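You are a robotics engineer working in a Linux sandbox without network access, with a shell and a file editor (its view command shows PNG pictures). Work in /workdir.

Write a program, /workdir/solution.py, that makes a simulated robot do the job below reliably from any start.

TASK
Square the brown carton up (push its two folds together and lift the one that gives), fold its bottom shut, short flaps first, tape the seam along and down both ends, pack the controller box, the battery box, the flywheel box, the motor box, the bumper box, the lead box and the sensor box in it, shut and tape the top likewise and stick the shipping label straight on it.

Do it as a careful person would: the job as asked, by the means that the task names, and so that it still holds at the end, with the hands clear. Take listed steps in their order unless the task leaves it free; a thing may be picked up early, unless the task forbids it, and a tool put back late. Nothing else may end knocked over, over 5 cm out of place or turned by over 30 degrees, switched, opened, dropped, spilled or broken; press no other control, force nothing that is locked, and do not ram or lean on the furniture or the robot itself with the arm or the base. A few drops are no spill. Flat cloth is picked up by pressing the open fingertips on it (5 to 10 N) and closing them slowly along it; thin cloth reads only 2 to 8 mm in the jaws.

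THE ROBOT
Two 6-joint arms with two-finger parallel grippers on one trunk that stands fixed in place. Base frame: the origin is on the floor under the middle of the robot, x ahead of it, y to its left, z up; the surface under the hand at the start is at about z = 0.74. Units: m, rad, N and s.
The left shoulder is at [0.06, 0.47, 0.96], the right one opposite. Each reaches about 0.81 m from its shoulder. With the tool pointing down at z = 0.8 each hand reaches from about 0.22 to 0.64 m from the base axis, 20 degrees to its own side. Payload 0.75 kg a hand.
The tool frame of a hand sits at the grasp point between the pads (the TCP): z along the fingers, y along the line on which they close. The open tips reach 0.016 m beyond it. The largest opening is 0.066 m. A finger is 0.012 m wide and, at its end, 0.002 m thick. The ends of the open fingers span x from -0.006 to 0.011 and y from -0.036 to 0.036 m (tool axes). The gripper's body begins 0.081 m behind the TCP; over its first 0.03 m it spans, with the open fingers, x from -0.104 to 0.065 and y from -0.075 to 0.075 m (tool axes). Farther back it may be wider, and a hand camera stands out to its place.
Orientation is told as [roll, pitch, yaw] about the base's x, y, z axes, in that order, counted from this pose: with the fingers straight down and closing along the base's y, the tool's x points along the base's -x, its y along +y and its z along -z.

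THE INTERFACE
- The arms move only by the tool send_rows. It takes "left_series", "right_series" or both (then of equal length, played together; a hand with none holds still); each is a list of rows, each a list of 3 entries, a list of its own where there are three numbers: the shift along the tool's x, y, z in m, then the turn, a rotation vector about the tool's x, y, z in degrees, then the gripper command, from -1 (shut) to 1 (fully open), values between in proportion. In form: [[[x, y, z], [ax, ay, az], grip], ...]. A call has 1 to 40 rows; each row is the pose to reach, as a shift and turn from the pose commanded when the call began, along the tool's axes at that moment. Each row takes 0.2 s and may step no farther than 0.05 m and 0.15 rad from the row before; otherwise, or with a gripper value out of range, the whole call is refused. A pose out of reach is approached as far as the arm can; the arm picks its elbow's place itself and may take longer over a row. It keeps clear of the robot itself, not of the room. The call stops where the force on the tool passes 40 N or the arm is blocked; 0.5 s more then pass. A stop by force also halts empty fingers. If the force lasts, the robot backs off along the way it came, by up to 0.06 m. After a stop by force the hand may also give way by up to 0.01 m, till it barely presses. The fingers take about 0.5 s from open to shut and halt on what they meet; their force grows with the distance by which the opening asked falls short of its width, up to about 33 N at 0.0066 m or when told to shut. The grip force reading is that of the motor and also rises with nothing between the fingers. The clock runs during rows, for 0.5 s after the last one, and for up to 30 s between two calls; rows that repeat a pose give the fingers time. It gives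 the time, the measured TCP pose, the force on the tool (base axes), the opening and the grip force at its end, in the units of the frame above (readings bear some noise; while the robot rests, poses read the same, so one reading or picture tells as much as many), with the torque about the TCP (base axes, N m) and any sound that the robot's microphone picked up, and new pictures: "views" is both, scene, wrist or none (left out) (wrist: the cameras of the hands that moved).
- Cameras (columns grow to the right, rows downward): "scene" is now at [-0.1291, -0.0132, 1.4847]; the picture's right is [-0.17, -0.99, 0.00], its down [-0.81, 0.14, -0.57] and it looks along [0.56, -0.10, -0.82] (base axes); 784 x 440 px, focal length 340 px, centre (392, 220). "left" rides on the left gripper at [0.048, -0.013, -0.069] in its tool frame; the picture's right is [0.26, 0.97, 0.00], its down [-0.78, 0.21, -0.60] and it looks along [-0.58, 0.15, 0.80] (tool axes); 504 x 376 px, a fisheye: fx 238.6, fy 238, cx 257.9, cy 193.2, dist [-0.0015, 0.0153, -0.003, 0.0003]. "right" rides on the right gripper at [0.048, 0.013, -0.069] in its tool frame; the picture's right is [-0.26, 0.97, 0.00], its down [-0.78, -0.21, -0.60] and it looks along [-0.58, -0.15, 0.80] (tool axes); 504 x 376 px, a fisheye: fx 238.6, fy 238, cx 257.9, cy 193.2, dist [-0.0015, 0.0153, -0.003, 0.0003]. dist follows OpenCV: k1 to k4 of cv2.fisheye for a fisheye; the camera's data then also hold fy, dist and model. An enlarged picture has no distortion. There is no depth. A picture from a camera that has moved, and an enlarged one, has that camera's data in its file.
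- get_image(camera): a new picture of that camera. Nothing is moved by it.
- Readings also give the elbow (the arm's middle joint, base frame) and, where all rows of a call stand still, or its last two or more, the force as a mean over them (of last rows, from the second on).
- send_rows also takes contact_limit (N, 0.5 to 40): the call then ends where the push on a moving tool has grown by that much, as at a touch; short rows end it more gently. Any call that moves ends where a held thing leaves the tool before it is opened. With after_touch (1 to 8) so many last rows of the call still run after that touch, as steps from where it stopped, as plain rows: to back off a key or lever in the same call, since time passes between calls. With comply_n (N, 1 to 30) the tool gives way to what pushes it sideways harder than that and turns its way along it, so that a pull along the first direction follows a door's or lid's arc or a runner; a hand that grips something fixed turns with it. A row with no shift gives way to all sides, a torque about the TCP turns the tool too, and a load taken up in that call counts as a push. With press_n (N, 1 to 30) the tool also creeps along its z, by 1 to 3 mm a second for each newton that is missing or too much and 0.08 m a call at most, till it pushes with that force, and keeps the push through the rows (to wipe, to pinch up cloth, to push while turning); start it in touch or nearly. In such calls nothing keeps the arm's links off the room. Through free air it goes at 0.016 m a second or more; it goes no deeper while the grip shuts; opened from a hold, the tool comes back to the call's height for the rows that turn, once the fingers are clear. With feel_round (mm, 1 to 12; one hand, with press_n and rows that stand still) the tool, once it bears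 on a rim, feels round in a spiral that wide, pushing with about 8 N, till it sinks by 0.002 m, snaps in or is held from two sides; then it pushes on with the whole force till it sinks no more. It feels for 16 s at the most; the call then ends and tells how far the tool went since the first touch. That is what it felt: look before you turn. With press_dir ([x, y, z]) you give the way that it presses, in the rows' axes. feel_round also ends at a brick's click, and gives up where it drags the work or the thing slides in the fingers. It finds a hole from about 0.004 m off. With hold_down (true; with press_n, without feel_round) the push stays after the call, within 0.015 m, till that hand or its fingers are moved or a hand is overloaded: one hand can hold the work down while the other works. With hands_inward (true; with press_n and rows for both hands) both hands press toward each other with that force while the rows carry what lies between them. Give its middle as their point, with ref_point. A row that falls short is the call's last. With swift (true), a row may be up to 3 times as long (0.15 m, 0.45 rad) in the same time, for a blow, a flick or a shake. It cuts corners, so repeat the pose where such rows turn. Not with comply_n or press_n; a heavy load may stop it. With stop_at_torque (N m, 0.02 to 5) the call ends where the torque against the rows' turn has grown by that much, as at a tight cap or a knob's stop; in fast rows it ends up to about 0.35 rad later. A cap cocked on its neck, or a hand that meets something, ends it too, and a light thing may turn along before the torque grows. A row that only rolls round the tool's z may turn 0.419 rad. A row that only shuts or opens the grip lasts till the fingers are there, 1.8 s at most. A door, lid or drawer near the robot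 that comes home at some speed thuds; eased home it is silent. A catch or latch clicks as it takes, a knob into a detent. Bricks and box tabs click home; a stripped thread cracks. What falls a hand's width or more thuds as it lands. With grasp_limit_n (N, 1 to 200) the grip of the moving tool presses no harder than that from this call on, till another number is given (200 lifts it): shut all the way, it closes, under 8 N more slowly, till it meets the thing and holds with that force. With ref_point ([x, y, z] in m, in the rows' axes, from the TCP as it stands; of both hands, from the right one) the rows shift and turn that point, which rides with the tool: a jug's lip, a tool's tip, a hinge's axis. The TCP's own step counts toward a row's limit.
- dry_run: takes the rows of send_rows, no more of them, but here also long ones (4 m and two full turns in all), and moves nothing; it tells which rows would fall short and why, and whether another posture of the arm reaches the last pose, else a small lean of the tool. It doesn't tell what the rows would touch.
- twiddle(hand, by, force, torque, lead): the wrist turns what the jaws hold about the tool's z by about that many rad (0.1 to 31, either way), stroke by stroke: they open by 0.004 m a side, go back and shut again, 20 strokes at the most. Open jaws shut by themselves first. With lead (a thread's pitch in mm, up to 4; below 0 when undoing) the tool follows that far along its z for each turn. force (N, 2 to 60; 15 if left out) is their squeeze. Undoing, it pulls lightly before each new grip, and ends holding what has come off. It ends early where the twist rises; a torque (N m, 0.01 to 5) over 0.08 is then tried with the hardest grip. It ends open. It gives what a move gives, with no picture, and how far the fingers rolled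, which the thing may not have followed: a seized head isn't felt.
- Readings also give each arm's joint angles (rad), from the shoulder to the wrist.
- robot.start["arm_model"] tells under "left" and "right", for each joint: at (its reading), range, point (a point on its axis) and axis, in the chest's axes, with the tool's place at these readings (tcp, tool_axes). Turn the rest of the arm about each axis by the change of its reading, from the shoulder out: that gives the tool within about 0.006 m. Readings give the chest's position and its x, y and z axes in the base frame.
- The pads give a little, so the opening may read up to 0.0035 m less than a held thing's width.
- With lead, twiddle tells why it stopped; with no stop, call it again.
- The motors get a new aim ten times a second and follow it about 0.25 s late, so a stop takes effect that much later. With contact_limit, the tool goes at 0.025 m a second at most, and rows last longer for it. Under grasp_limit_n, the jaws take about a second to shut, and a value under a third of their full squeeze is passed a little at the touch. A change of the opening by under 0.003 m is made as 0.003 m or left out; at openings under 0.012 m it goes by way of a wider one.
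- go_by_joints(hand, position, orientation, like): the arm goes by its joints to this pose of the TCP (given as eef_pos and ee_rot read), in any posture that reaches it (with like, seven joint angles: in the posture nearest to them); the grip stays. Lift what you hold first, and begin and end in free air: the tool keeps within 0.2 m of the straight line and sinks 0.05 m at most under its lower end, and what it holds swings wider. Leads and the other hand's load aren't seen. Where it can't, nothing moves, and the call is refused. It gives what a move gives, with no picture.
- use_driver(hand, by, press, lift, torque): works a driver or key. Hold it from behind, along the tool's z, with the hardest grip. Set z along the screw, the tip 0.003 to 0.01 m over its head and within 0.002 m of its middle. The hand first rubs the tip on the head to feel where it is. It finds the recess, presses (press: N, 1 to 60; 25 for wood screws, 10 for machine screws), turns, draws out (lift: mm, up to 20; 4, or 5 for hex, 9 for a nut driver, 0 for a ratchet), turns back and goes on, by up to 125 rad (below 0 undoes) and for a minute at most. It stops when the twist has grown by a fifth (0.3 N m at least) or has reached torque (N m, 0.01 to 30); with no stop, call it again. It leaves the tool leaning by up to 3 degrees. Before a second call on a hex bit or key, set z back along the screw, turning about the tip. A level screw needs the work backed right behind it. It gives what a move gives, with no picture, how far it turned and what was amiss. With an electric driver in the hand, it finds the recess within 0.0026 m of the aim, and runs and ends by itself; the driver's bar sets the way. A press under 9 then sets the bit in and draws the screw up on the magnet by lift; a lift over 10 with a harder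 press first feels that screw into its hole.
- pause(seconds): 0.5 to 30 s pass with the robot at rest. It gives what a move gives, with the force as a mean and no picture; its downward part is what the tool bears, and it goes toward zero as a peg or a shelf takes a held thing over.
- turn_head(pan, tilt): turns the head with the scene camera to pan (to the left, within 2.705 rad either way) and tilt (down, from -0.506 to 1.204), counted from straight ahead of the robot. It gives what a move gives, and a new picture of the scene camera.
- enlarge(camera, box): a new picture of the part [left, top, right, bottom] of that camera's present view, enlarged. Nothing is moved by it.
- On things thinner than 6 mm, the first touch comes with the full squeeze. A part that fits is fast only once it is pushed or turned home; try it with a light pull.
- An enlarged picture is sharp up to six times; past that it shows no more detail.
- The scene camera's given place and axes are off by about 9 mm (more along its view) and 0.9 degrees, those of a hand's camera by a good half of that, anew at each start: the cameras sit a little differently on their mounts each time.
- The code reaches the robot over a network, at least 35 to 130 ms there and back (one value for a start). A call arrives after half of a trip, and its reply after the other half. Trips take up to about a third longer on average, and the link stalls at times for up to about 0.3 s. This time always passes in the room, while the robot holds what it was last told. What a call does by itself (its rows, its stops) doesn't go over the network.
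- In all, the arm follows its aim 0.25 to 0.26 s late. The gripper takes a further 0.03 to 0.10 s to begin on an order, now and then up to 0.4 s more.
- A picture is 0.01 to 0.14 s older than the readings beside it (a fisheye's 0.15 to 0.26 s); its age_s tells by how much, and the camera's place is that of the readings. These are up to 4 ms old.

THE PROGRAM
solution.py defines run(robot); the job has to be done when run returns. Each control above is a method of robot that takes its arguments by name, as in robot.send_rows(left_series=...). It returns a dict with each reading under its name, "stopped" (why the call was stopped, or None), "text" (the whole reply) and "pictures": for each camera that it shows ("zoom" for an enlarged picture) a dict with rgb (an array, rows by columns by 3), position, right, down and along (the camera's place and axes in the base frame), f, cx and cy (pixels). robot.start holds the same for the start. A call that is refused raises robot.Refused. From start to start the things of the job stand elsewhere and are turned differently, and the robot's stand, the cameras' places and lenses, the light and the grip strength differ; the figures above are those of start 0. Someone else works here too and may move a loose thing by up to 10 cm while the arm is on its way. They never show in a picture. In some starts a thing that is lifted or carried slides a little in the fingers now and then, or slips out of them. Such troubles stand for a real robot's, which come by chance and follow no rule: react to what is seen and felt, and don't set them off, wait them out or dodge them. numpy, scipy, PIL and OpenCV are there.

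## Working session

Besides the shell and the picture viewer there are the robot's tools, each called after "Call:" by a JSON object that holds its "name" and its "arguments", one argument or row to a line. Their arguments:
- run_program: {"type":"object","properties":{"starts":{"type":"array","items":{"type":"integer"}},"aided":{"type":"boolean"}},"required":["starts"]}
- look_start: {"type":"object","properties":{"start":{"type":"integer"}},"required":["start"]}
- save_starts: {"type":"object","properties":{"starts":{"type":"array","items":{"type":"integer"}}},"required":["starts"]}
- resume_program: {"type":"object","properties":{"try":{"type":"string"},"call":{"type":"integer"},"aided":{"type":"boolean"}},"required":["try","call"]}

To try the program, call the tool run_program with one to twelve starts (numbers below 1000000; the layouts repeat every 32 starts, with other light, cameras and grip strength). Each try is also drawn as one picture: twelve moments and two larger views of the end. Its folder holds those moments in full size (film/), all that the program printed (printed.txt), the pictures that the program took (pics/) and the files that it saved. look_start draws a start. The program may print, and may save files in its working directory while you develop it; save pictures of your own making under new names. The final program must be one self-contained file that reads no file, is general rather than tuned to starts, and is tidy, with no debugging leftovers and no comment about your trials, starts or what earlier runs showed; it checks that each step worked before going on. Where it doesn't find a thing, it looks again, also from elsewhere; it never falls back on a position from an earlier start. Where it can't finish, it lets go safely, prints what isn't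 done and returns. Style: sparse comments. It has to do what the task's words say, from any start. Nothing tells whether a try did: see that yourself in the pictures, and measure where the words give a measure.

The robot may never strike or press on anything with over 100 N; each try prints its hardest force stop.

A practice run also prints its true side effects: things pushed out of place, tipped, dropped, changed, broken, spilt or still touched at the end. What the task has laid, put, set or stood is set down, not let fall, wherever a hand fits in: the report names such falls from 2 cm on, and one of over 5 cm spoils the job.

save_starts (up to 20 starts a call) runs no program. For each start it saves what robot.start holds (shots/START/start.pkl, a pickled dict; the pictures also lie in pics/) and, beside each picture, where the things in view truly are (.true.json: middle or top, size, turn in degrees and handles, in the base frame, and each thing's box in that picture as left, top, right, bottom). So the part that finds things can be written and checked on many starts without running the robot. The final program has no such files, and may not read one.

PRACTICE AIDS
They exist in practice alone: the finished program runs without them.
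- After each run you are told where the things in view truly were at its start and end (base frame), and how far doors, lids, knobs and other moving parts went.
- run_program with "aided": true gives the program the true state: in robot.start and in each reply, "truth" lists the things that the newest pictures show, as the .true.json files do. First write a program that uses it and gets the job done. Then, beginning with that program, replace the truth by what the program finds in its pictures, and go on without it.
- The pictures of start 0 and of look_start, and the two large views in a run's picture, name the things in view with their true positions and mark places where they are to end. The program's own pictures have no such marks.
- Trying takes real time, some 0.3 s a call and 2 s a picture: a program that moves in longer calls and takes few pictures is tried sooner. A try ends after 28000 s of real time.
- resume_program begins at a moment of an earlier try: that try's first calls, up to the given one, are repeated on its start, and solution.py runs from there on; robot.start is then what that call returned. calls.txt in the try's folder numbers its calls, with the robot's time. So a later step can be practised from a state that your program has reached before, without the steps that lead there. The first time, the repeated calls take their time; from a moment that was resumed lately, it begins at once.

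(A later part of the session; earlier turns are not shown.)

Call:
{"name": "run_program", "arguments": {
  "starts": [123,124,125,126,128,129,130,131,132,133,134,135],
  "aided": true
}}

```text
start 123: the program ran to its end; ended at 2236 s after 1200 calls; force stops 0; side effects: none; picture: runs/149_start123/film.png
truly, at the start (base frame, m): brown carton middle [0.355, -0.084, 0.742], turned -77.0 degrees; controller box middle [0.325, 0.167, 0.752], turned 179.0 degrees; brown carton inside top [0.312, -0.094, 0.828], turned -77.0 degrees; battery box middle [0.429, 0.226, 0.756], turned 13.0 degrees; flywheel box middle [0.571, 0.002, 0.75], turned -104.0 degrees; motor box middle [0.373, 0.308, 0.759], turned 87.0 degrees; bumper box middle [0.541, 0.116, 0.754], turned -10.0 degrees; lead box middle [0.585, -0.143, 0.753], turned 87.0 degrees; sensor box middle [0.561, 0.243, 0.751], turned 36.0 degrees; shipping label middle [0.666, -0.418, 0.815], turned -70.0 degrees; brown carton left top flap middle [0.435, -0.029, 0.749], turned to 0.0 degrees (shut 90.0, open 0.0); brown carton left wall middle [0.347, -0.049, 0.749], turned to 2.0 degrees (shut 90.0, open 0.0); brown carton back bottom flap middle [0.303, -0.27, 0.752], turned to 0.0 degrees (shut 90.0, open 0.0); brown carton back wall middle [0.394, -0.249, 0.752], turned to 178.0 degrees (shut 90.0, open 0.0); brown carton front bottom flap middle [0.264, -0.105, 0.742], turned to 0.0 degrees (shut 90.0, open 0.0); brown carton front top flap middle [0.447, -0.062, 0.742], turned to 0.0 degrees (shut 90.0, open 0.0)
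truly, at the end (base frame, m): brown carton middle [0.455, 0.005, 0.792], turned -64.0 degrees; controller box middle [0.339, 0.035, 0.759], turned -62.0 degrees; brown carton inside top [0.377, -0.034, 0.748], turned -64.0 degrees; battery box middle [0.342, 0.029, 0.787], turned 116.0 degrees; flywheel box middle [0.375, -0.038, 0.753], turned -64.0 degrees; motor box middle [0.374, -0.035, 0.782], turned -154.0 degrees; bumper box middle [0.407, -0.102, 0.761], turned 116.0 degrees; lead box middle [0.408, -0.103, 0.788], turned -64.0 degrees; sensor box middle [0.373, -0.033, 0.812], turned -154.0 degrees; shipping label middle [0.41, -0.015, 0.845], turned 27.0 degrees; red tape gun middle [0.407, -0.468, 0.769], turned 5.0 degrees
truly, parts that move: brown carton left top flap turns from 90 (shut) to 0 (open) degrees: 0 at the start, -0.2 to 102.6 on the way, 89.9 at the end; brown carton left wall turns from 90 (shut) to 0 (open) degrees: 2 at the start, 2 to 92.7 on the way, 91.8 at the end; brown carton back bottom flap turns from 90 (shut) to 0 (open) degrees: 0 at the start, -0.5 to 90.4 on the way, 90 at the end; brown carton back wall turns from 90 (shut) to 0 (open) degrees: 178 at the start, 45 to 178 on the way, 88.2 at the end; brown carton front bottom flap turns from 90 (shut) to 0 (open) degrees: 0 at the start, 0 to 90.4 on the way, 90 at the end; brown carton front top flap turns from 90 (shut) to 0 (open) degrees: 0 at the start, -0.4 to 90.3 on the way, 90.2 at the end; brown carton left bottom flap turns from 90 (shut) to 0 (open) degrees: 0 at the start, 0 to 153.4 on the way, 89.7 at the end; brown carton back top flap turns from 90 (shut) to 0 (open) degrees: 0 at the start, 0 to 90.3 on the way, 89.9 at the end

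start 124: the program ran to its end; ended at 2151 s after 1059 calls; force stops 0; side effects: none; picture: runs/149_start124/film.png
truly, at the start (base frame, m): brown carton middle [0.369, -0.042, 0.742], turned -84.0 degrees; controller box middle [0.64, 0.081, 0.752], turned -69.0 degrees; brown carton inside top [0.325, -0.046, 0.828], turned -84.0 degrees; battery box middle [0.514, 0.128, 0.756], turned 137.0 degrees; flywheel box middle [0.413, 0.227, 0.75], turned 33.0 degrees; motor box middle [0.465, 0.354, 0.759], turned -173.0 degrees; bumper box middle [0.569, 0.286, 0.754], turned 107.0 degrees; lead box middle [0.586, -0.096, 0.753], turned -88.0 degrees; sensor box middle [0.299, 0.215, 0.751], turned -72.0 degrees; shipping label middle [0.705, -0.376, 0.815], turned -85.0 degrees; brown carton back wall middle [0.388, -0.21, 0.752], turned to 178.0 degrees (shut 90.0, open 0.0); brown carton back bottom flap middle [0.295, -0.221, 0.752], turned to 0.0 degrees (shut 90.0, open 0.0); brown carton front bottom flap middle [0.276, -0.052, 0.742], turned to 0.0 degrees (shut 90.0, open 0.0); brown carton left bottom flap middle [0.276, -0.017, 0.749], turned to 0.0 degrees (shut 90.0, open 0.0); brown carton left wall middle [0.366, -0.007, 0.749], turned to 2.0 degrees (shut 90.0, open 0.0); brown carton back top flap middle [0.481, -0.2, 0.752], turned to 0.0 degrees (shut 90.0, open 0.0)
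truly, at the end (base frame, m): brown carton middle [0.454, 0.008, 0.792], turned -64.0 degrees; controller box middle [0.343, 0.035, 0.759], turned 117.0 degrees; brown carton inside top [0.376, -0.03, 0.748], turned -64.0 degrees; battery box middle [0.341, 0.037, 0.787], turned 117.0 degrees; flywheel box middle [0.375, -0.032, 0.753], turned 116.0 degrees; motor box middle [0.377, -0.034, 0.782], turned -63.0 degrees; bumper box middle [0.408, -0.097, 0.761], turned 118.0 degrees; lead box middle [0.411, -0.097, 0.788], turned -62.0 degrees; sensor box middle [0.38, -0.035, 0.812], turned 27.0 degrees; shipping label middle [0.412, -0.011, 0.845], turned 26.0 degrees; red tape gun middle [0.444, -0.437, 0.769], turned 12.0 degrees
truly, parts that move: brown carton back wall turns from 90 (shut) to 0 (open) degrees: 178 at the start, 45 to 178 on the way, 88.9 at the end; brown carton back bottom flap turns from 90 (shut) to 0 (open) degrees: 0 at the start, -0.8 to 90.4 on the way, 90 at the end; brown carton front bottom flap turns from 90 (shut) to 0 (open) degrees: 0 at the start, -0.3 to 90.4 on the way, 90 at the end; brown carton left bottom flap turns from 90 (shut) to 0 (open) degrees: 0 at the start, -0.6 to 153.5 on the way, 89.7 at the end; brown carton left wall turns from 90 (shut) to 0 (open) degrees: 2 at the start, 2 to 95.8 on the way, 91.1 at the end; brown carton back top flap turns from 90 (shut) to 0 (open) degrees: 0 at the start, -0.1 to 90.3 on the way, 89.9 at the end; brown carton right bottom flap turns from 90 (shut) to 0 (open) degrees: -0 at the start, -0.9 to 154.2 on the way, 89.7 at the end; brown carton left top flap turns from 90 (shut) to 0 (open) degrees: 0 at the start, -1.3 to 106.4 on the way, 90 at the end

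start 125: the program ran to its end; ended at 1948 s after 983 calls; force stops 0; side effects: none; picture: runs/149_start125/film.png
truly, at the start (base frame, m): brown carton middle [0.39, 0.072, 0.742], turned -91.0 degrees; controller box middle [0.445, 0.28, 0.752], turned 17.0 degrees; brown carton inside top [0.346, 0.072, 0.828], turned -91.0 degrees; battery box middle [0.325, 0.366, 0.756], turned 116.0 degrees; flywheel box middle [0.602, 0.137, 0.75], turned 10.0 degrees; motor box middle [0.284, 0.25, 0.759], turned -170.0 degrees; bumper box middle [0.635, 0.327, 0.754], turned 57.0 degrees; lead box middle [0.578, -0.069, 0.753], turned -67.0 degrees; sensor box middle [0.449, 0.404, 0.751], turned 156.0 degrees; shipping label middle [0.708, -0.23, 0.815], turned -106.0 degrees; brown carton back bottom flap middle [0.293, -0.097, 0.752], turned to 0.0 degrees (shut 90.0, open 0.0); brown carton front bottom flap middle [0.296, 0.073, 0.742], turned to 0.0 degrees (shut 90.0, open 0.0); brown carton back wall middle [0.387, -0.098, 0.752], turned to 178.0 degrees (shut 90.0, open 0.0); brown carton left bottom flap middle [0.301, 0.108, 0.749], turned to 0.0 degrees (shut 90.0, open 0.0); brown carton left wall middle [0.391, 0.107, 0.749], turned to 2.0 degrees (shut 90.0, open 0.0); brown carton left top flap middle [0.481, 0.105, 0.749], turned to 0.0 degrees (shut 90.0, open 0.0)
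truly, at the end (base frame, m): brown carton middle [0.454, -0.001, 0.792], turned -65.0 degrees; controller box middle [0.344, 0.025, 0.759], turned 116.0 degrees; brown carton inside top [0.376, -0.038, 0.748], turned -65.0 degrees; battery box middle [0.341, 0.028, 0.787], turned -63.0 degrees; flywheel box middle [0.375, -0.042, 0.753], turned 25.0 degrees; motor box middle [0.374, -0.039, 0.782], turned 115.0 degrees; bumper box middle [0.407, -0.105, 0.761], turned -66.0 degrees; lead box middle [0.408, -0.104, 0.788], turned -64.0 degrees; sensor box middle [0.374, -0.041, 0.812], turned -155.0 degrees; shipping label middle [0.409, -0.017, 0.845], turned 25.0 degrees; red tape gun middle [0.478, -0.437, 0.769], turned 0.0 degrees
truly, parts that move: brown carton back bottom flap turns from 90 (shut) to 0 (open) degrees: 0 at the start, -1.2 to 90.4 on the way, 90 at the end; brown carton front bottom flap turns from 90 (shut) to 0 (open) degrees: 0 at the start, -0.4 to 90.4 on the way, 90 at the end; brown carton back wall turns from 90 (shut) to 0 (open) degrees: 178 at the start, 45 to 178 on the way, 87.9 at the end; brown carton left bottom flap turns from 90 (shut) to 0 (open) degrees: 0 at the start, -0.2 to 153.5 on the way, 89.7 at the end; brown carton left wall turns from 90 (shut) to 0 (open) degrees: 2 at the start, 2 to 135 on the way, 92.1 at the end; brown carton left top flap turns from 90 (shut) to 0 (open) degrees: 0 at the start, -1.2 to 108.6 on the way, 89.9 at the end; brown carton back top flap turns from 90 (shut) to 0 (open) degrees: 0 at the start, -0.8 to 90.3 on the way, 89.9 at the end; brown carton right bottom flap turns from 90 (shut) to 0 (open) degrees: -0 at the start, -2.3 to 154 on the way, 89.7 at the end

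start 126: the program ran to its end; ended at 2123 s after 1089 calls; force stops 0; side effects: none; picture: runs/149_start126/film.png
truly, at the start (base frame, m): brown carton middle [0.378, -0.008, 0.742], turned -75.0 degrees; controller box middle [0.397, 0.246, 0.752], turned 104.0 degrees; brown carton inside top [0.335, -0.019, 0.828], turned -75.0 degrees; battery box middle [0.302, 0.368, 0.756], turned -69.0 degrees; flywheel box middle [0.518, 0.182, 0.75], turned 3.0 degrees; motor box middle [0.63, 0.084, 0.759], turned -172.0 degrees; bumper box middle [0.625, 0.194, 0.754], turned -87.0 degrees; lead box middle [0.596, -0.044, 0.753], turned 35.0 degrees; sensor box middle [0.517, 0.337, 0.751], turned 160.0 degrees; shipping label middle [0.67, -0.337, 0.815], turned -108.0 degrees; brown carton back bottom flap middle [0.332, -0.196, 0.752], turned to 0.0 degrees (shut 90.0, open 0.0); brown carton back wall middle [0.422, -0.172, 0.752], turned to 178.0 degrees (shut 90.0, open 0.0); brown carton front bottom flap middle [0.288, -0.032, 0.742], turned to 0.0 degrees (shut 90.0, open 0.0); brown carton left bottom flap middle [0.282, 0.003, 0.749], turned to 0.0 degrees (shut 90.0, open 0.0); brown carton left wall middle [0.369, 0.026, 0.749], turned to 2.0 degrees (shut 90.0, open 0.0); brown carton left top flap middle [0.456, 0.05, 0.749], turned to 0.0 degrees (shut 90.0, open 0.0)
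truly, at the end (base frame, m): brown carton middle [0.449, 0.006, 0.792], turned -63.0 degrees; controller box middle [0.336, 0.03, 0.759], turned -62.0 degrees; brown carton inside top [0.372, -0.034, 0.748], turned -63.0 degrees; battery box middle [0.338, 0.03, 0.787], turned 115.0 degrees; flywheel box middle [0.372, -0.037, 0.753], turned 117.0 degrees; motor box middle [0.374, -0.034, 0.782], turned -60.0 degrees; bumper box middle [0.406, -0.103, 0.761], turned -62.0 degrees; lead box middle [0.405, -0.099, 0.788], turned -63.0 degrees; sensor box middle [0.372, -0.035, 0.812], turned -152.0 degrees; shipping label middle [0.409, -0.011, 0.845], turned 27.0 degrees; red tape gun middle [0.412, -0.365, 0.769], turned 6.0 degrees
truly, parts that move: brown carton back bottom flap turns from 90 (shut) to 0 (open) degrees: 0 at the start, -0.6 to 90.4 on the way, 90 at the end; brown carton back wall turns from 90 (shut) to 0 (open) degrees: 178 at the start, 45 to 178 on the way, 88.2 at the end; brown carton front bottom flap turns from 90 (shut) to 0 (open) degrees: 0 at the start, 0 to 90.4 on the way, 90 at the end; brown carton left bottom flap turns from 90 (shut) to 0 (open) degrees: 0 at the start, -0.6 to 154.2 on the way, 89.7 at the end; brown carton left wall turns from 90 (shut) to 0 (open) degrees: 2 at the start, 2 to 135 on the way, 91.8 at the end; brown carton left top flap turns from 90 (shut) to 0 (open) degrees: 0 at the start, -0.4 to 106.1 on the way, 89.9 at the end; brown carton back top flap turns from 90 (shut) to 0 (open) degrees: 0 at the start, -0.3 to 90.3 on the way, 89.9 at the end; brown carton front top flap turns from 90 (shut) to 0 (open) degrees: 0 at the start, 0 to 90.3 on the way, 90.2 at the end

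start 128: the program ran to its end; ended at 2346 s after 1144 calls; force stops 13, the hardest at 49 N; side effects: none; picture: runs/149_start128/film.png
truly, at the start (base frame, m): controller box middle [0.504, 0.351, 0.752], turned -90.0 degrees; brown carton inside top [0.357, -0.026, 0.828], turned -94.0 degrees; battery box middle [0.346, 0.275, 0.756], turned 169.0 degrees; flywheel box middle [0.573, -0.086, 0.75], turned 89.0 degrees; motor box middle [0.469, 0.225, 0.759], turned -131.0 degrees; bumper box middle [0.613, 0.326, 0.754], turned -10.0 degrees; lead box middle [0.589, -0.2, 0.753], turned 131.0 degrees; sensor box middle [0.63, 0.07, 0.751], turned 156.0 degrees; shipping label middle [0.682, -0.331, 0.815], turned -88.0 degrees; brown carton back bottom flap middle [0.295, -0.191, 0.752], turned to 0.0 degrees (shut 90.0, open 0.0); brown carton back wall middle [0.388, -0.199, 0.752], turned to 178.0 degrees (shut 90.0, open 0.0); brown carton front bottom flap middle [0.308, -0.022, 0.742], turned to 0.0 degrees (shut 90.0, open 0.0); brown carton left bottom flap middle [0.315, 0.013, 0.749], turned to 0.0 degrees (shut 90.0, open 0.0); brown carton back top flap middle [0.482, -0.206, 0.752], turned to 0.0 degrees (shut 90.0, open 0.0); brown carton left wall middle [0.404, 0.006, 0.749], turned to 2.0 degrees (shut 90.0, open 0.0); brown carton front top flap middle [0.495, -0.037, 0.742], turned to 0.0 degrees (shut 90.0, open 0.0)
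truly, at the end (base frame, m): brown carton middle [0.463, -0.087, 0.876], turned 124.0 degrees; controller box middle [0.504, 0.351, 0.752], turned -90.0 degrees; brown carton inside top [0.391, -0.136, 0.921], turned 124.0 degrees; battery box middle [0.346, 0.275, 0.756], turned 169.0 degrees; flywheel box middle [0.413, 0.419, 0.75], turned -90.0 degrees; motor box middle [0.327, 0.436, 0.765], turned 127.0 degrees; bumper box middle [0.613, 0.326, 0.754], turned -10.0 degrees; lead box middle [0.325, 0.359, 0.753], turned -180.0 degrees; sensor box middle [0.63, 0.07, 0.751], turned 156.0 degrees; shipping label middle [0.682, -0.331, 0.815], turned -88.0 degrees; red tape gun middle [0.537, -0.517, 0.789], turned -105.0 degrees; brown carton left wall middle [0.461, -0.239, 0.876], turned to 92.1 degrees (shut 90.0, open 0.0); brown carton left bottom flap middle [0.435, -0.205, 0.92], turned to 93.8 degrees (shut 90.0, open 0.0); brown carton back wall middle [0.322, -0.19, 0.876], turned to 87.9 degrees (shut 90.0, open 0.0); brown carton back bottom flap middle [0.358, -0.166, 0.927], turned to 90.3 degrees (shut 90.0, open 0.0); brown carton left top flap middle [0.46, -0.239, 0.787], turned to 1.3 degrees (shut 90.0, open 0.0)
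truly, parts that move: brown carton back bottom flap turns from 90 (shut) to 0 (open) degrees: 0 at the start, 0 to 90.4 on the way, 90.3 at the end; brown carton back wall turns from 90 (shut) to 0 (open) degrees: 178 at the start, 45 to 178 on the way, 87.9 at the end; brown carton front bottom flap turns from 90 (shut) to 0 (open) degrees: 0 at the start, 0 to 90.4 on the way, 90.3 at the end; brown carton left bottom flap turns from 90 (shut) to 0 (open) degrees: 0 at the start, -0.9 to 153.7 on the way, 93.8 at the end; brown carton back top flap turns from 90 (shut) to 0 (open) degrees: 0 at the start, -0.6 to 0 on the way, -0.6 at the end; brown carton left wall turns from 90 (shut) to 0 (open) degrees: 2 at the start, 2 to 92.8 on the way, 92.1 at the end; brown carton front top flap turns from 90 (shut) to 0 (open) degrees: 0 at the start, 0 to 1.1 on the way, 1.1 at the end; brown carton left top flap turns from 90 (shut) to 0 (open) degrees: 0 at the start, 0 to 1.3 on the way, 1.3 at the end
Trouble: the tape gun cannot be brought back.
Trouble: the tape gun cannot be brought back.
Trouble: the tape gun cannot be brought back.
Trouble: the tape gun cannot be brought back.

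start 129: the program ran to its end; ended at 2186 s after 1137 calls; force stops 1, the hardest at 40 N; side effects: none; picture: runs/149_start129/film.png
truly, at the start (base frame, m): controller box middle [0.465, 0.075, 0.752], turned -106.0 degrees; brown carton inside top [0.372, -0.105, 0.828], turned -90.0 degrees; battery box middle [0.331, 0.24, 0.756], turned 174.0 degrees; flywheel box middle [0.632, -0.171, 0.75], turned 14.0 degrees; motor box middle [0.287, 0.041, 0.759], turned -163.0 degrees; bumper box middle [0.338, 0.142, 0.754], turned -97.0 degrees; lead box middle [0.565, 0.105, 0.753], turned 107.0 degrees; sensor box middle [0.627, 0.19, 0.751], turned 164.0 degrees; shipping label middle [0.673, -0.392, 0.815], turned -104.0 degrees; brown carton back wall middle [0.417, -0.275, 0.752], turned to 178.0 degrees (shut 90.0, open 0.0); brown carton back bottom flap middle [0.323, -0.275, 0.752], turned to 0.0 degrees (shut 90.0, open 0.0); brown carton front bottom flap middle [0.323, -0.105, 0.742], turned to 0.0 degrees (shut 90.0, open 0.0); brown carton left wall middle [0.417, -0.07, 0.749], turned to 2.0 degrees (shut 90.0, open 0.0); brown carton left bottom flap middle [0.327, -0.07, 0.749], turned to 0.0 degrees (shut 90.0, open 0.0); brown carton back top flap middle [0.511, -0.275, 0.752], turned to 0.0 degrees (shut 90.0, open 0.0); brown carton front top flap middle [0.511, -0.105, 0.742], turned to 0.0 degrees (shut 90.0, open 0.0)
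truly, at the end (base frame, m): brown carton middle [0.454, 0.01, 0.792], turned -64.0 degrees; controller box middle [0.342, 0.04, 0.759], turned 116.0 degrees; brown carton inside top [0.376, -0.029, 0.748], turned -64.0 degrees; battery box middle [0.341, 0.041, 0.787], turned -64.0 degrees; flywheel box middle [0.376, -0.029, 0.753], turned 26.0 degrees; motor box middle [0.379, -0.021, 0.782], turned -152.0 degrees; bumper box middle [0.407, -0.09, 0.761], turned -64.0 degrees; lead box middle [0.409, -0.093, 0.788], turned 115.0 degrees; sensor box middle [0.376, -0.031, 0.812], turned -153.0 degrees; shipping label middle [0.409, -0.008, 0.845], turned 26.0 degrees; red tape gun middle [0.452, -0.475, 0.769], turned 3.0 degrees
truly, parts that move: brown carton back wall turns from 90 (shut) to 0 (open) degrees: 178 at the start, 45 to 178 on the way, 88.1 at the end; brown carton back bottom flap turns from 90 (shut) to 0 (open) degrees: 0 at the start, -1.2 to 90.4 on the way, 90 at the end; brown carton front bottom flap turns from 90 (shut) to 0 (open) degrees: 0 at the start, -1.4 to 90.4 on the way, 90 at the end; brown carton left wall turns from 90 (shut) to 0 (open) degrees: 2 at the start, 2 to 94.9 on the way, 91.9 at the end; brown carton left bottom flap turns from 90 (shut) to 0 (open) degrees: 0 at the start, -1 to 154 on the way, 89.7 at the end; brown carton back top flap turns from 90 (shut) to 0 (open) degrees: 0 at the start, -1.1 to 90.3 on the way, 89.9 at the end; brown carton front top flap turns from 90 (shut) to 0 (open) degrees: 0 at the start, -1.4 to 90.3 on the way, 90.2 at the end; brown carton right bottom flap turns from 90 (shut) to 0 (open) degrees: -0 at the start, -1.7 to 154.2 on the way, 89.7 at the end

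start 130: the program ran to its end; ended at 2173 s after 1112 calls; force stops 0; side effects: none; picture: runs/149_start130/film.png
truly, at the start (base frame, m): brown carton middle [0.376, -0.067, 0.742], turned -92.0 degrees; controller box middle [0.386, 0.13, 0.752], turned 84.0 degrees; brown carton inside top [0.331, -0.066, 0.828], turned -92.0 degrees; battery box middle [0.32, 0.267, 0.756], turned 79.0 degrees; flywheel box middle [0.592, 0.249, 0.75], turned 153.0 degrees; motor box middle [0.303, 0.11, 0.759], turned -119.0 degrees; bumper box middle [0.469, 0.324, 0.754], turned 142.0 degrees; lead box middle [0.539, 0.07, 0.753], turned 148.0 degrees; sensor box middle [0.465, 0.179, 0.751], turned 143.0 degrees; shipping label middle [0.675, -0.375, 0.815], turned -58.0 degrees; brown carton left wall middle [0.377, -0.032, 0.749], turned to 2.0 degrees (shut 90.0, open 0.0); brown carton left bottom flap middle [0.287, -0.03, 0.749], turned to 0.0 degrees (shut 90.0, open 0.0); brown carton front bottom flap middle [0.282, -0.065, 0.742], turned to 0.0 degrees (shut 90.0, open 0.0); brown carton back wall middle [0.371, -0.237, 0.752], turned to 178.0 degrees (shut 90.0, open 0.0); brown carton left top flap middle [0.467, -0.035, 0.749], turned to 0.0 degrees (shut 90.0, open 0.0); brown carton back bottom flap middle [0.277, -0.234, 0.752], turned to 0.0 degrees (shut 90.0, open 0.0)
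truly, at the end (base frame, m): brown carton middle [0.449, 0.003, 0.792], turned -64.0 degrees; controller box middle [0.333, 0.033, 0.759], turned 116.0 degrees; brown carton inside top [0.37, -0.035, 0.748], turned -64.0 degrees; battery box middle [0.335, 0.031, 0.787], turned -66.0 degrees; flywheel box middle [0.367, -0.036, 0.753], turned -64.0 degrees; motor box middle [0.366, -0.033, 0.782], turned -153.0 degrees; bumper box middle [0.4, -0.104, 0.761], turned 117.0 degrees; lead box middle [0.398, -0.103, 0.788], turned 115.0 degrees; sensor box middle [0.366, -0.036, 0.812], turned -154.0 degrees; shipping label middle [0.403, -0.011, 0.845], turned 25.0 degrees; red tape gun middle [0.426, -0.439, 0.769], turned 11.0 degrees
truly, parts that move: brown carton left wall turns from 90 (shut) to 0 (open) degrees: 2 at the start, 2 to 92.7 on the way, 91.9 at the end; brown carton left bottom flap turns from 90 (shut) to 0 (open) degrees: 0 at the start, -0.3 to 153.7 on the way, 89.7 at the end; brown carton front bottom flap turns from 90 (shut) to 0 (open) degrees: 0 at the start, -0.1 to 90.4 on the way, 90 at the end; brown carton back wall turns from 90 (shut) to 0 (open) degrees: 178 at the start, 45 to 178 on the way, 88.1 at the end; brown carton left top flap turns from 90 (shut) to 0 (open) degrees: 0 at the start, -0.5 to 108.8 on the way, 89.9 at the end; brown carton back bottom flap turns from 90 (shut) to 0 (open) degrees: 0 at the start, -0.9 to 90.4 on the way, 90 at the end; brown carton right bottom flap turns from 90 (shut) to 0 (open) degrees: -0 at the start, -0.9 to 154 on the way, 89.7 at the end; brown carton front top flap turns from 90 (shut) to 0 (open) degrees: 0 at the start, -1.2 to 90.3 on the way, 90.2 at the end

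start 131: the program ran to its end; ended at 1965 s after 939 calls; force stops 0; side effects: none; picture: runs/149_start131/film.png
truly, at the start (base frame, m): brown carton middle [0.489, -0.05, 0.742], turned -92.0 degrees; controller box middle [0.505, 0.13, 0.752], turned -101.0 degrees; brown carton inside top [0.444, -0.049, 0.828], turned -92.0 degrees; battery box middle [0.381, 0.266, 0.756], turned 0.0 degrees; flywheel box middle [0.304, 0.369, 0.75], turned 136.0 degrees; motor box middle [0.312, 0.184, 0.759], turned 14.0 degrees; bumper box middle [0.422, 0.351, 0.754], turned 41.0 degrees; lead box middle [0.595, 0.228, 0.753], turned -96.0 degrees; sensor box middle [0.404, 0.164, 0.751], turned 42.0 degrees; shipping label middle [0.668, -0.286, 0.815], turned -66.0 degrees; brown carton front bottom flap middle [0.395, -0.048, 0.742], turned to 0.0 degrees (shut 90.0, open 0.0); brown carton left bottom flap middle [0.4, -0.013, 0.749], turned to 0.0 degrees (shut 90.0, open 0.0); brown carton back bottom flap middle [0.39, -0.217, 0.752], turned to 0.0 degrees (shut 90.0, open 0.0); brown carton left wall middle [0.49, -0.015, 0.749], turned to 2.0 degrees (shut 90.0, open 0.0); brown carton back wall middle [0.484, -0.22, 0.752], turned to 178.0 degrees (shut 90.0, open 0.0); brown carton front top flap middle [0.582, -0.053, 0.742], turned to 0.0 degrees (shut 90.0, open 0.0)
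truly, at the end (base frame, m): brown carton middle [0.449, -0.002, 0.792], turned -65.0 degrees; controller box middle [0.339, 0.025, 0.759], turned 116.0 degrees; brown carton inside top [0.37, -0.039, 0.748], turned -65.0 degrees; battery box middle [0.339, 0.023, 0.787], turned 116.0 degrees; flywheel box middle [0.371, -0.043, 0.753], turned -155.0 degrees; motor box middle [0.37, -0.04, 0.782], turned 117.0 degrees; bumper box middle [0.4, -0.106, 0.761], turned 115.0 degrees; lead box middle [0.403, -0.108, 0.788], turned -64.0 degrees; sensor box middle [0.37, -0.045, 0.812], turned -155.0 degrees; shipping label middle [0.408, -0.019, 0.845], turned 24.0 degrees; red tape gun middle [0.43, -0.409, 0.769], turned 0.0 degrees
truly, parts that move: brown carton front bottom flap turns from 90 (shut) to 0 (open) degrees: 0 at the start, 0 to 90.4 on the way, 90 at the end; brown carton left bottom flap turns from 90 (shut) to 0 (open) degrees: 0 at the start, -0.4 to 153.2 on the way, 89.7 at the end; brown carton back bottom flap turns from 90 (shut) to 0 (open) degrees: 0 at the start, 0 to 90.4 on the way, 90 at the end; brown carton left wall turns from 90 (shut) to 0 (open) degrees: 2 at the start, 2 to 95.1 on the way, 92 at the end; brown carton back wall turns from 90 (shut) to 0 (open) degrees: 178 at the start, 45 to 178 on the way, 88 at the end; brown carton front top flap turns from 90 (shut) to 0 (open) degrees: 0 at the start, -0.9 to 90.3 on the way, 90.2 at the end; brown carton left top flap turns from 90 (shut) to 0 (open) degrees: 0 at the start, -0.6 to 102.9 on the way, 89.9 at the end; brown carton right bottom flap turns from 90 (shut) to 0 (open) degrees: -0 at the start, -1.4 to 154.2 on the way, 89.7 at the end

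start 132: the program ran to its end; ended at 2034 s after 1044 calls; force stops 0; side effects: none; picture: runs/149_start132/film.png
truly, at the start (base frame, m): brown carton middle [0.397, -0.094, 0.742], turned -99.0 degrees; controller box middle [0.467, 0.358, 0.752], turned -38.0 degrees; brown carton inside top [0.353, -0.086, 0.828], turned -99.0 degrees; battery box middle [0.438, 0.12, 0.756], turned 152.0 degrees; flywheel box middle [0.603, -0.038, 0.75], turned 142.0 degrees; motor box middle [0.294, 0.127, 0.759], turned -130.0 degrees; bumper box middle [0.623, 0.191, 0.754], turned -89.0 degrees; lead box middle [0.578, 0.109, 0.753], turned -19.0 degrees; sensor box middle [0.404, 0.208, 0.751], turned -10.0 degrees; shipping label middle [0.696, -0.303, 0.815], turned -105.0 degrees; brown carton back wall middle [0.37, -0.261, 0.752], turned to 178.0 degrees (shut 90.0, open 0.0); brown carton back bottom flap middle [0.278, -0.246, 0.752], turned to 0.0 degrees (shut 90.0, open 0.0); brown carton left wall middle [0.403, -0.059, 0.749], turned to 2.0 degrees (shut 90.0, open 0.0); brown carton back top flap middle [0.463, -0.276, 0.752], turned to 0.0 degrees (shut 90.0, open 0.0); brown carton front bottom flap middle [0.305, -0.079, 0.742], turned to 0.0 degrees (shut 90.0, open 0.0); brown carton front top flap middle [0.49, -0.108, 0.742], turned to 0.0 degrees (shut 90.0, open 0.0)
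truly, at the end (base frame, m): brown carton middle [0.448, 0.005, 0.792], turned -65.0 degrees; controller box middle [0.337, 0.034, 0.759], turned -64.0 degrees; brown carton inside top [0.37, -0.032, 0.748], turned -65.0 degrees; battery box middle [0.335, 0.036, 0.787], turned -65.0 degrees; flywheel box middle [0.37, -0.033, 0.753], turned 26.0 degrees; motor box middle [0.365, -0.035, 0.782], turned 25.0 degrees; bumper box middle [0.398, -0.096, 0.761], turned 115.0 degrees; lead box middle [0.399, -0.098, 0.788], turned -64.0 degrees; sensor box middle [0.371, -0.034, 0.812], turned 26.0 degrees; shipping label middle [0.403, -0.011, 0.845], turned 25.0 degrees; red tape gun middle [0.458, -0.482, 0.769], turned 12.0 degrees
truly, parts that move: brown carton back wall turns from 90 (shut) to 0 (open) degrees: 178 at the start, 45 to 178 on the way, 88.1 at the end; brown carton back bottom flap turns from 90 (shut) to 0 (open) degrees: 0 at the start, -0.1 to 90.4 on the way, 90 at the end; brown carton left wall turns from 90 (shut) to 0 (open) degrees: 2 at the start, 2 to 95 on the way, 91.9 at the end; brown carton back top flap turns from 90 (shut) to 0 (open) degrees: 0 at the start, -0.1 to 90.3 on the way, 89.9 at the end; brown carton front bottom flap turns from 90 (shut) to 0 (open) degrees: 0 at the start, -0.1 to 90.4 on the way, 90 at the end; brown carton front top flap turns from 90 (shut) to 0 (open) degrees: 0 at the start, -1.8 to 90.3 on the way, 90.1 at the end; brown carton right bottom flap turns from 90 (shut) to 0 (open) degrees: -0 at the start, -1.3 to 154.5 on the way, 89.7 at the end; brown carton left bottom flap turns from 90 (shut) to 0 (open) degrees: 0 at the start, 0 to 152.1 on the way, 89.7 at the end

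start 133: the program ran to its end; ended at 2101 s after 1115 calls; force stops 0; side effects: none; picture: runs/149_start133/film.png
truly, at the start (base frame, m): controller box middle [0.422, 0.144, 0.752], turned 4.0 degrees; brown carton inside top [0.4, -0.024, 0.828], turned -93.0 degrees; battery box middle [0.543, 0.163, 0.756], turned -16.0 degrees; flywheel box middle [0.648, 0.226, 0.75], turned -107.0 degrees; motor box middle [0.421, 0.22, 0.759], turned -165.0 degrees; bumper box middle [0.522, 0.311, 0.754], turned 112.0 degrees; lead box middle [0.65, -0.101, 0.753], turned -80.0 degrees; sensor box middle [0.352, 0.254, 0.751], turned 93.0 degrees; shipping label middle [0.653, -0.381, 0.815], turned -88.0 degrees; brown carton back bottom flap middle [0.343, -0.191, 0.752], turned to 0.0 degrees (shut 90.0, open 0.0); brown carton back wall middle [0.437, -0.195, 0.752], turned to 178.0 degrees (shut 90.0, open 0.0); brown carton front bottom flap middle [0.351, -0.022, 0.742], turned to 0.0 degrees (shut 90.0, open 0.0); brown carton left bottom flap middle [0.356, 0.013, 0.749], turned to 0.0 degrees (shut 90.0, open 0.0); brown carton left wall middle [0.446, 0.009, 0.749], turned to 2.0 degrees (shut 90.0, open 0.0); brown carton back top flap middle [0.53, -0.2, 0.752], turned to 0.0 degrees (shut 90.0, open 0.0); brown carton front top flap middle [0.538, -0.03, 0.742], turned to 0.0 degrees (shut 90.0, open 0.0)
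truly, at the end (base frame, m): brown carton middle [0.449, 0.014, 0.792], turned -62.0 degrees; controller box middle [0.336, 0.035, 0.759], turned -61.0 degrees; brown carton inside top [0.372, -0.026, 0.748], turned -62.0 degrees; battery box middle [0.337, 0.039, 0.787], turned 119.0 degrees; flywheel box middle [0.373, -0.03, 0.753], turned -61.0 degrees; motor box middle [0.374, -0.026, 0.782], turned 119.0 degrees; bumper box middle [0.409, -0.092, 0.761], turned 118.0 degrees; lead box middle [0.408, -0.091, 0.788], turned -62.0 degrees; sensor box middle [0.376, -0.03, 0.812], turned -152.0 degrees; shipping label middle [0.401, -0.004, 0.845], turned 28.0 degrees; red tape gun middle [0.428, -0.44, 0.769], turned 17.0 degrees
truly, parts that move: brown carton back bottom flap turns from 90 (shut) to 0 (open) degrees: 0 at the start, 0 to 90.5 on the way, 90 at the end; brown carton back wall turns from 90 (shut) to 0 (open) degrees: 178 at the start, 45 to 178 on the way, 89.1 at the end; brown carton front bottom flap turns from 90 (shut) to 0 (open) degrees: 0 at the start, -0.1 to 90.6 on the way, 90 at the end; brown carton left bottom flap turns from 90 (shut) to 0 (open) degrees: 0 at the start, -1.7 to 153.9 on the way, 89.7 at the end; brown carton left wall turns from 90 (shut) to 0 (open) degrees: 2 at the start, 2 to 94.3 on the way, 90.9 at the end; brown carton back top flap turns from 90 (shut) to 0 (open) degrees: 0 at the start, 0 to 90.3 on the way, 90 at the end; brown carton front top flap turns from 90 (shut) to 0 (open) degrees: 0 at the start, -1.5 to 90.3 on the way, 90.1 at the end; brown carton left top flap turns from 90 (shut) to 0 (open) degrees: 0 at the start, 0 to 103.8 on the way, 89.9 at the end

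start 134: the program ran to its end; ended at 1953 s after 924 calls; force stops 0; side effects: none; picture: runs/149_start134/film.png
truly, at the start (base frame, m): brown carton middle [0.44, 0.01, 0.742], turned -97.0 degrees; controller box middle [0.433, 0.253, 0.752], turned -36.0 degrees; brown carton inside top [0.395, 0.016, 0.828], turned -97.0 degrees; battery box middle [0.346, 0.374, 0.756], turned -58.0 degrees; flywheel box middle [0.463, 0.428, 0.75], turned 15.0 degrees; motor box middle [0.335, 0.206, 0.759], turned -43.0 degrees; bumper box middle [0.635, 0.118, 0.754], turned 131.0 degrees; lead box middle [0.552, 0.308, 0.753], turned 155.0 degrees; sensor box middle [0.557, 0.212, 0.751], turned 35.0 degrees; shipping label middle [0.72, -0.287, 0.815], turned -95.0 degrees; brown carton back bottom flap middle [0.325, -0.146, 0.752], turned to 0.0 degrees (shut 90.0, open 0.0); brown carton front bottom flap middle [0.347, 0.022, 0.742], turned to 0.0 degrees (shut 90.0, open 0.0); brown carton left bottom flap middle [0.355, 0.056, 0.749], turned to 0.0 degrees (shut 90.0, open 0.0); brown carton back wall middle [0.418, -0.158, 0.752], turned to 178.0 degrees (shut 90.0, open 0.0); brown carton left wall middle [0.444, 0.045, 0.749], turned to 2.0 degrees (shut 90.0, open 0.0); brown carton back top flap middle [0.511, -0.17, 0.752], turned to 0.0 degrees (shut 90.0, open 0.0)
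truly, at the end (base frame, m): brown carton middle [0.484, 0.01, 0.792], turned -63.0 degrees; controller box middle [0.373, 0.036, 0.759], turned 117.0 degrees; brown carton inside top [0.407, -0.03, 0.748], turned -63.0 degrees; battery box middle [0.373, 0.037, 0.787], turned 117.0 degrees; flywheel box middle [0.407, -0.034, 0.753], turned 117.0 degrees; motor box middle [0.405, -0.029, 0.782], turned -63.0 degrees; bumper box middle [0.438, -0.095, 0.761], turned -63.0 degrees; lead box middle [0.438, -0.095, 0.788], turned 117.0 degrees; sensor box middle [0.407, -0.029, 0.812], turned -152.0 degrees; shipping label middle [0.438, -0.008, 0.845], turned 27.0 degrees; red tape gun middle [0.484, -0.399, 0.769], turned -1.0 degrees
truly, parts that move: brown carton back bottom flap turns from 90 (shut) to 0 (open) degrees: 0 at the start, -0.6 to 90.3 on the way, 90 at the end; brown carton front bottom flap turns from 90 (shut) to 0 (open) degrees: 0 at the start, 0 to 90.4 on the way, 90 at the end; brown carton left bottom flap turns from 90 (shut) to 0 (open) degrees: 0 at the start, -0.5 to 149 on the way, 89.7 at the end; brown carton back wall turns from 90 (shut) to 0 (open) degrees: 178 at the start, 45 to 178 on the way, 88.1 at the end; brown carton left wall turns from 90 (shut) to 0 (open) degrees: 2 at the start, 2 to 94.2 on the way, 91.9 at the end; brown carton back top flap turns from 90 (shut) to 0 (open) degrees: 0 at the start, -1.3 to 90.3 on the way, 89.9 at the end; brown carton right bottom flap turns from 90 (shut) to 0 (open) degrees: -0 at the start, -0.4 to 154.4 on the way, 89.7 at the end; brown carton left top flap turns from 90 (shut) to 0 (open) degrees: 0 at the start, -0.5 to 103.9 on the way, 89.9 at the end

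start 135: the program ran to its end; ended at 2021 s after 981 calls; force stops 0; side effects: none; picture: runs/149_start135/film.png
truly, at the start (base frame, m): controller box middle [0.527, 0.411, 0.752], turned 75.0 degrees; brown carton inside top [0.422, 0.045, 0.828], turned -90.0 degrees; battery box middle [0.318, 0.339, 0.756], turned -111.0 degrees; flywheel box middle [0.687, 0.157, 0.75], turned -78.0 degrees; motor box middle [0.431, 0.338, 0.759], turned -42.0 degrees; bumper box middle [0.568, 0.209, 0.754], turned 19.0 degrees; lead box middle [0.658, -0.143, 0.753], turned -175.0 degrees; sensor box middle [0.439, 0.256, 0.751], turned -141.0 degrees; shipping label middle [0.717, -0.24, 0.815], turned -90.0 degrees; brown carton back bottom flap middle [0.373, -0.125, 0.752], turned to 0.0 degrees (shut 90.0, open 0.0); brown carton front bottom flap middle [0.373, 0.045, 0.742], turned to 0.0 degrees (shut 90.0, open 0.0); brown carton left bottom flap middle [0.377, 0.08, 0.749], turned to 0.0 degrees (shut 90.0, open 0.0); brown carton back wall middle [0.467, -0.125, 0.752], turned to 178.0 degrees (shut 90.0, open 0.0); brown carton left wall middle [0.467, 0.08, 0.749], turned to 2.0 degrees (shut 90.0, open 0.0); brown carton back top flap middle [0.561, -0.125, 0.752], turned to 0.0 degrees (shut 90.0, open 0.0); brown carton front top flap middle [0.561, 0.045, 0.742], turned to 0.0 degrees (shut 90.0, open 0.0)
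truly, at the end (base frame, m): brown carton middle [0.483, 0.011, 0.792], turned -62.0 degrees; controller box middle [0.368, 0.036, 0.759], turned -61.0 degrees; brown carton inside top [0.406, -0.03, 0.748], turned -62.0 degrees; battery box middle [0.371, 0.033, 0.787], turned -62.0 degrees; flywheel box middle [0.405, -0.031, 0.753], turned 28.0 degrees; motor box middle [0.403, -0.032, 0.782], turned 119.0 degrees; bumper box middle [0.436, -0.095, 0.761], turned -62.0 degrees; lead box middle [0.441, -0.097, 0.788], turned 119.0 degrees; sensor box middle [0.405, -0.033, 0.812], turned 28.0 degrees; shipping label middle [0.436, -0.007, 0.845], turned 30.0 degrees; red tape gun middle [0.482, -0.351, 0.769], turned 6.0 degrees
truly, parts that move: brown carton back bottom flap turns from 90 (shut) to 0 (open) degrees: 0 at the start, 0 to 90.4 on the way, 90 at the end; brown carton front bottom flap turns from 90 (shut) to 0 (open) degrees: 0 at the start, 0 to 90.4 on the way, 90 at the end; brown carton left bottom flap turns from 90 (shut) to 0 (open) degrees: 0 at the start, -0.5 to 153.3 on the way, 89.7 at the end; brown carton back wall turns from 90 (shut) to 0 (open) degrees: 178 at the start, 45 to 178 on the way, 88.1 at the end; brown carton left wall turns from 90 (shut) to 0 (open) degrees: 2 at the start, 2 to 135 on the way, 91.9 at the end; brown carton back top flap turns from 90 (shut) to 0 (open) degrees: 0 at the start, -1.4 to 90.3 on the way, 90 at the end; brown carton front top flap turns from 90 (shut) to 0 (open) degrees: 0 at the start, -0.4 to 90.3 on the way, 90.2 at the end; brown carton right bottom flap turns from 90 (shut) to 0 (open) degrees: -0 at the start, -0.2 to 154.6 on the way, 89.7 at the end
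```

```bash
cd /workdir && for d in runs/149_*; do echo "== $d: $(tail -1 $d/log.txt | cut -c1-100)"; done; grep -n -E "STOP|Trouble|thud|fallen|right_gun|tail|^== |^STEP" runs/149_start128/log.txt | cut -c1-190 | head -48; ls runs/149_start128
```

```text
== runs/149_start123: DONE
== runs/149_start124: DONE
== runs/149_start125: DONE
== runs/149_start126: DONE
== runs/149_start128: tail #1138 t=2337 r tip[ 0.577 -0.464  0.804] e[0. 0. 0.] r[0. 0. 0.] F[-1.  1.  1.] w66.0
== runs/149_start129: DONE
== runs/149_start130: DONE
== runs/149_start131: DONE
== runs/149_start132: DONE
== runs/149_start133: DONE
== runs/149_start134: DONE
== runs/149_start135: DONE
31:   #182 send_rows STOP stopped in row 5 (left hand): the held thing left the tool; the commanded pose is now the measured one
163:   #463 send_rows STOP stopped in row 23 (right hand): the held thing left the tool; the commanded pose is now the measured one
164:   fallen [(0.19, (90, 8)), (0.23, (180, 4)), (0.26, (270, 20))]
165:   fallen [(0.14, (180, 4)), (0.15, (180, 4)), (0.16, (180, 4))]
166:   fallen [(0.33, (180, 4)), (0.35, (180, 4)), (0.36, (180, 4))]
167:fallen gun [ 0.528 -0.434] -113 (180, 4, 0.022) [([0.428, -0.215, 1.148], 116.0, 91)]
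168:right_gun (10, 180, 0, (0.24, 0.1)) ((32, 4), 360, 0)
169:tail #486 t=1046 r tip[ 0.542 -0.403  0.749] e[ 0. -0. -1.] r[-0.  0.  0.] F[-2. -0.  5.] w24.2
170:   #494 send_rows STOP stopped in row 39 (right hand): the held thing left the tool; the commanded pose is now the measured one
171:   fallen [(0.25, (90, 8)), (0.26, (0, 0)), (0.28, (270, 20))]
172:fallen gun [ 0.511 -0.42 ] 118 (270, 20, 0.032) [([0.497, -0.505, 0.789], -93.0, 90)]
173:right_gun (10, 180, 0, (0.12, 0.2)) ((44, 24), 180, 30)
174:   #504 send_rows STOP stopped in row 1 (right hand): the force on the tool passed its limit at 48 N (the readings are from after the stop); th
175:   #505 send_rows STOP stopped in row 6 (right hand): the force on the tool changed by as much as was asked; the commanded pose now lies on the
176:tail #505 t=1099 r tip[ 0.531 -0.452  0.81 ] e[0. 0. 0.] r[0. 0. 0.] F[-2. -0. -1.] w66.0
177:   fallen [(0.26, (0, 0)), (0.28, (90, 8)), (0.31, (270, 20))]
178:fallen gun [ 0.516 -0.417] 118 (270, 20, 0.032) [([0.5, -0.505, 0.789], -95.0, 90)]
179:right_gun (10, 180, 0, (0.12, 0.2)) ((44, 24), 180, 30)
180:   #515 send_rows STOP stopped in row 1 (right hand): the force on the tool passed its limit at 40 N (the readings are from after the stop); th
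181:   #516 send_rows STOP stopped in row 6 (right hand): the force on the tool changed by as much as was asked; the commanded pose now lies on the
182:tail #516 t=1119 r tip[ 0.537 -0.446  0.807] e[0. 0. 0.] r[0. 0. 0.] F[-3.  0. -0.] w66.0
183:   fallen [(0.27, (0, 0)), (0.27, (90, 8)), (0.29, (270, 20))]
184:fallen gun [ 0.518 -0.415] 117 (270, 20, 0.032) [([0.501, -0.506, 0.789], -95.0, 90)]
185:right_gun (10, 180, 0, (0.12, 0.2)) ((44, 24), 180, 30)
186:   #528 send_rows STOP stopped in row 1 (right hand): the force on the tool passed its limit at 40 N (the readings are from after the stop); th
187:tail #528 t=1139 r tip[ 0.54  -0.446  0.806] e[0. 0. 0.] r[0. 0. 0.] F[0. 0. 9.] w66.0
188:   fallen [(0.27, (0, 0)), (0.27, (90, 8)), (0.31, (270, 20))]
189:fallen gun [ 0.518 -0.415] 117 (270, 20, 0.032) [([0.502, -0.508, 0.789], -96.0, 90)]
190:right_gun (10, 180, 0, (0.12, 0.2)) ((44, 24), 180, 30)
191:   #540 send_rows STOP stopped in row 1 (right hand): the force on the tool passed its limit at 40 N (the readings are from after the stop); th
192:tail #540 t=1160 r tip[ 0.538 -0.445  0.805] e[0. 0. 0.] r[0. 0. 0.] F[-1.  1.  8.] w66.0
194:   fallen [(0.27, (0, 0)), (0.27, (90, 8)), (0.32, (270, 20))]
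195:fallen gun [ 0.52  -0.414] 118 (270, 20, 0.032) [([0.503, -0.509, 0.789], -97.0, 90)]
196:right_gun (10, 180, 0, (0.12, 0.2)) ((44, 24), 180, 30)
197:   #555 send_rows STOP stopped in row 3 (right hand): the force on the tool passed its limit at 48 N (the readings are from after the stop); th
198:tail #555 t=1184 r tip[ 0.542 -0.444  0.804] e[0. 0. 0.] r[0. 0. 0.] F[-6.  0. 30.] w66.0
199:   fallen [(0.25, (270, -48)), (0.26, (90, 8)), (0.28, (0, 0))]
200:fallen gun [ 0.529 -0.434] 100 (0, 0, 0.029) [([0.505, -0.51, 0.789], -98.0, 90)]
201:right_gun (10, 180, 0, (0.12, 0.1)) ((32, 4), 180, 0)
202:   #567 send_rows STOP stopped in row 4 (right hand): the force on the tool passed its limit at 49 N (the readings are from after the stop); th
203:tail #567 t=1205 r tip[ 0.54  -0.472  0.808] e[0. 0. 0.] r[0. 0. 0.] F[ 2. -0.  4.] w66.0
204:   fallen [(0.24, (270, 20)), (0.27, (90, 8)), (0.3, (0, 0))]
205:fallen gun [ 0.534 -0.432] 100 (0, 0, 0.029) [([0.508, -0.51, 0.789], -99.0, 90)]
206:right_gun (10, 180, 0, (0.12, 0.1)) ((32, 4), 180, 0)
207:   #579 send_rows STOP stopped in row 5 (right hand): the force on the tool passed its limit at 47 N (the readings are from after the stop); th
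208:tail #579 t=1227 r tip[ 0.546 -0.47   0.81 ] e[0. 0. 0.] r[0. 0. 0.] F[2. 0. 3.] w65.8
209:   fallen [(0.26, (270, 20)), (0.27, (270, -48)), (0.29, (0, 0))]
210:fallen gun [ 0.541 -0.431] 99 (0, 0, 0.029) [([0.514, -0.509, 0.789], -100.0, 90)]
cal.dat
calibrate.ck
calls.txt
clear.ck
film
film.png
log.txt
pics
printed.txt
solution.py
square.ck
stand_up.ck
survey.ck
tape_bottom1.ck
turn_round1.ck
```

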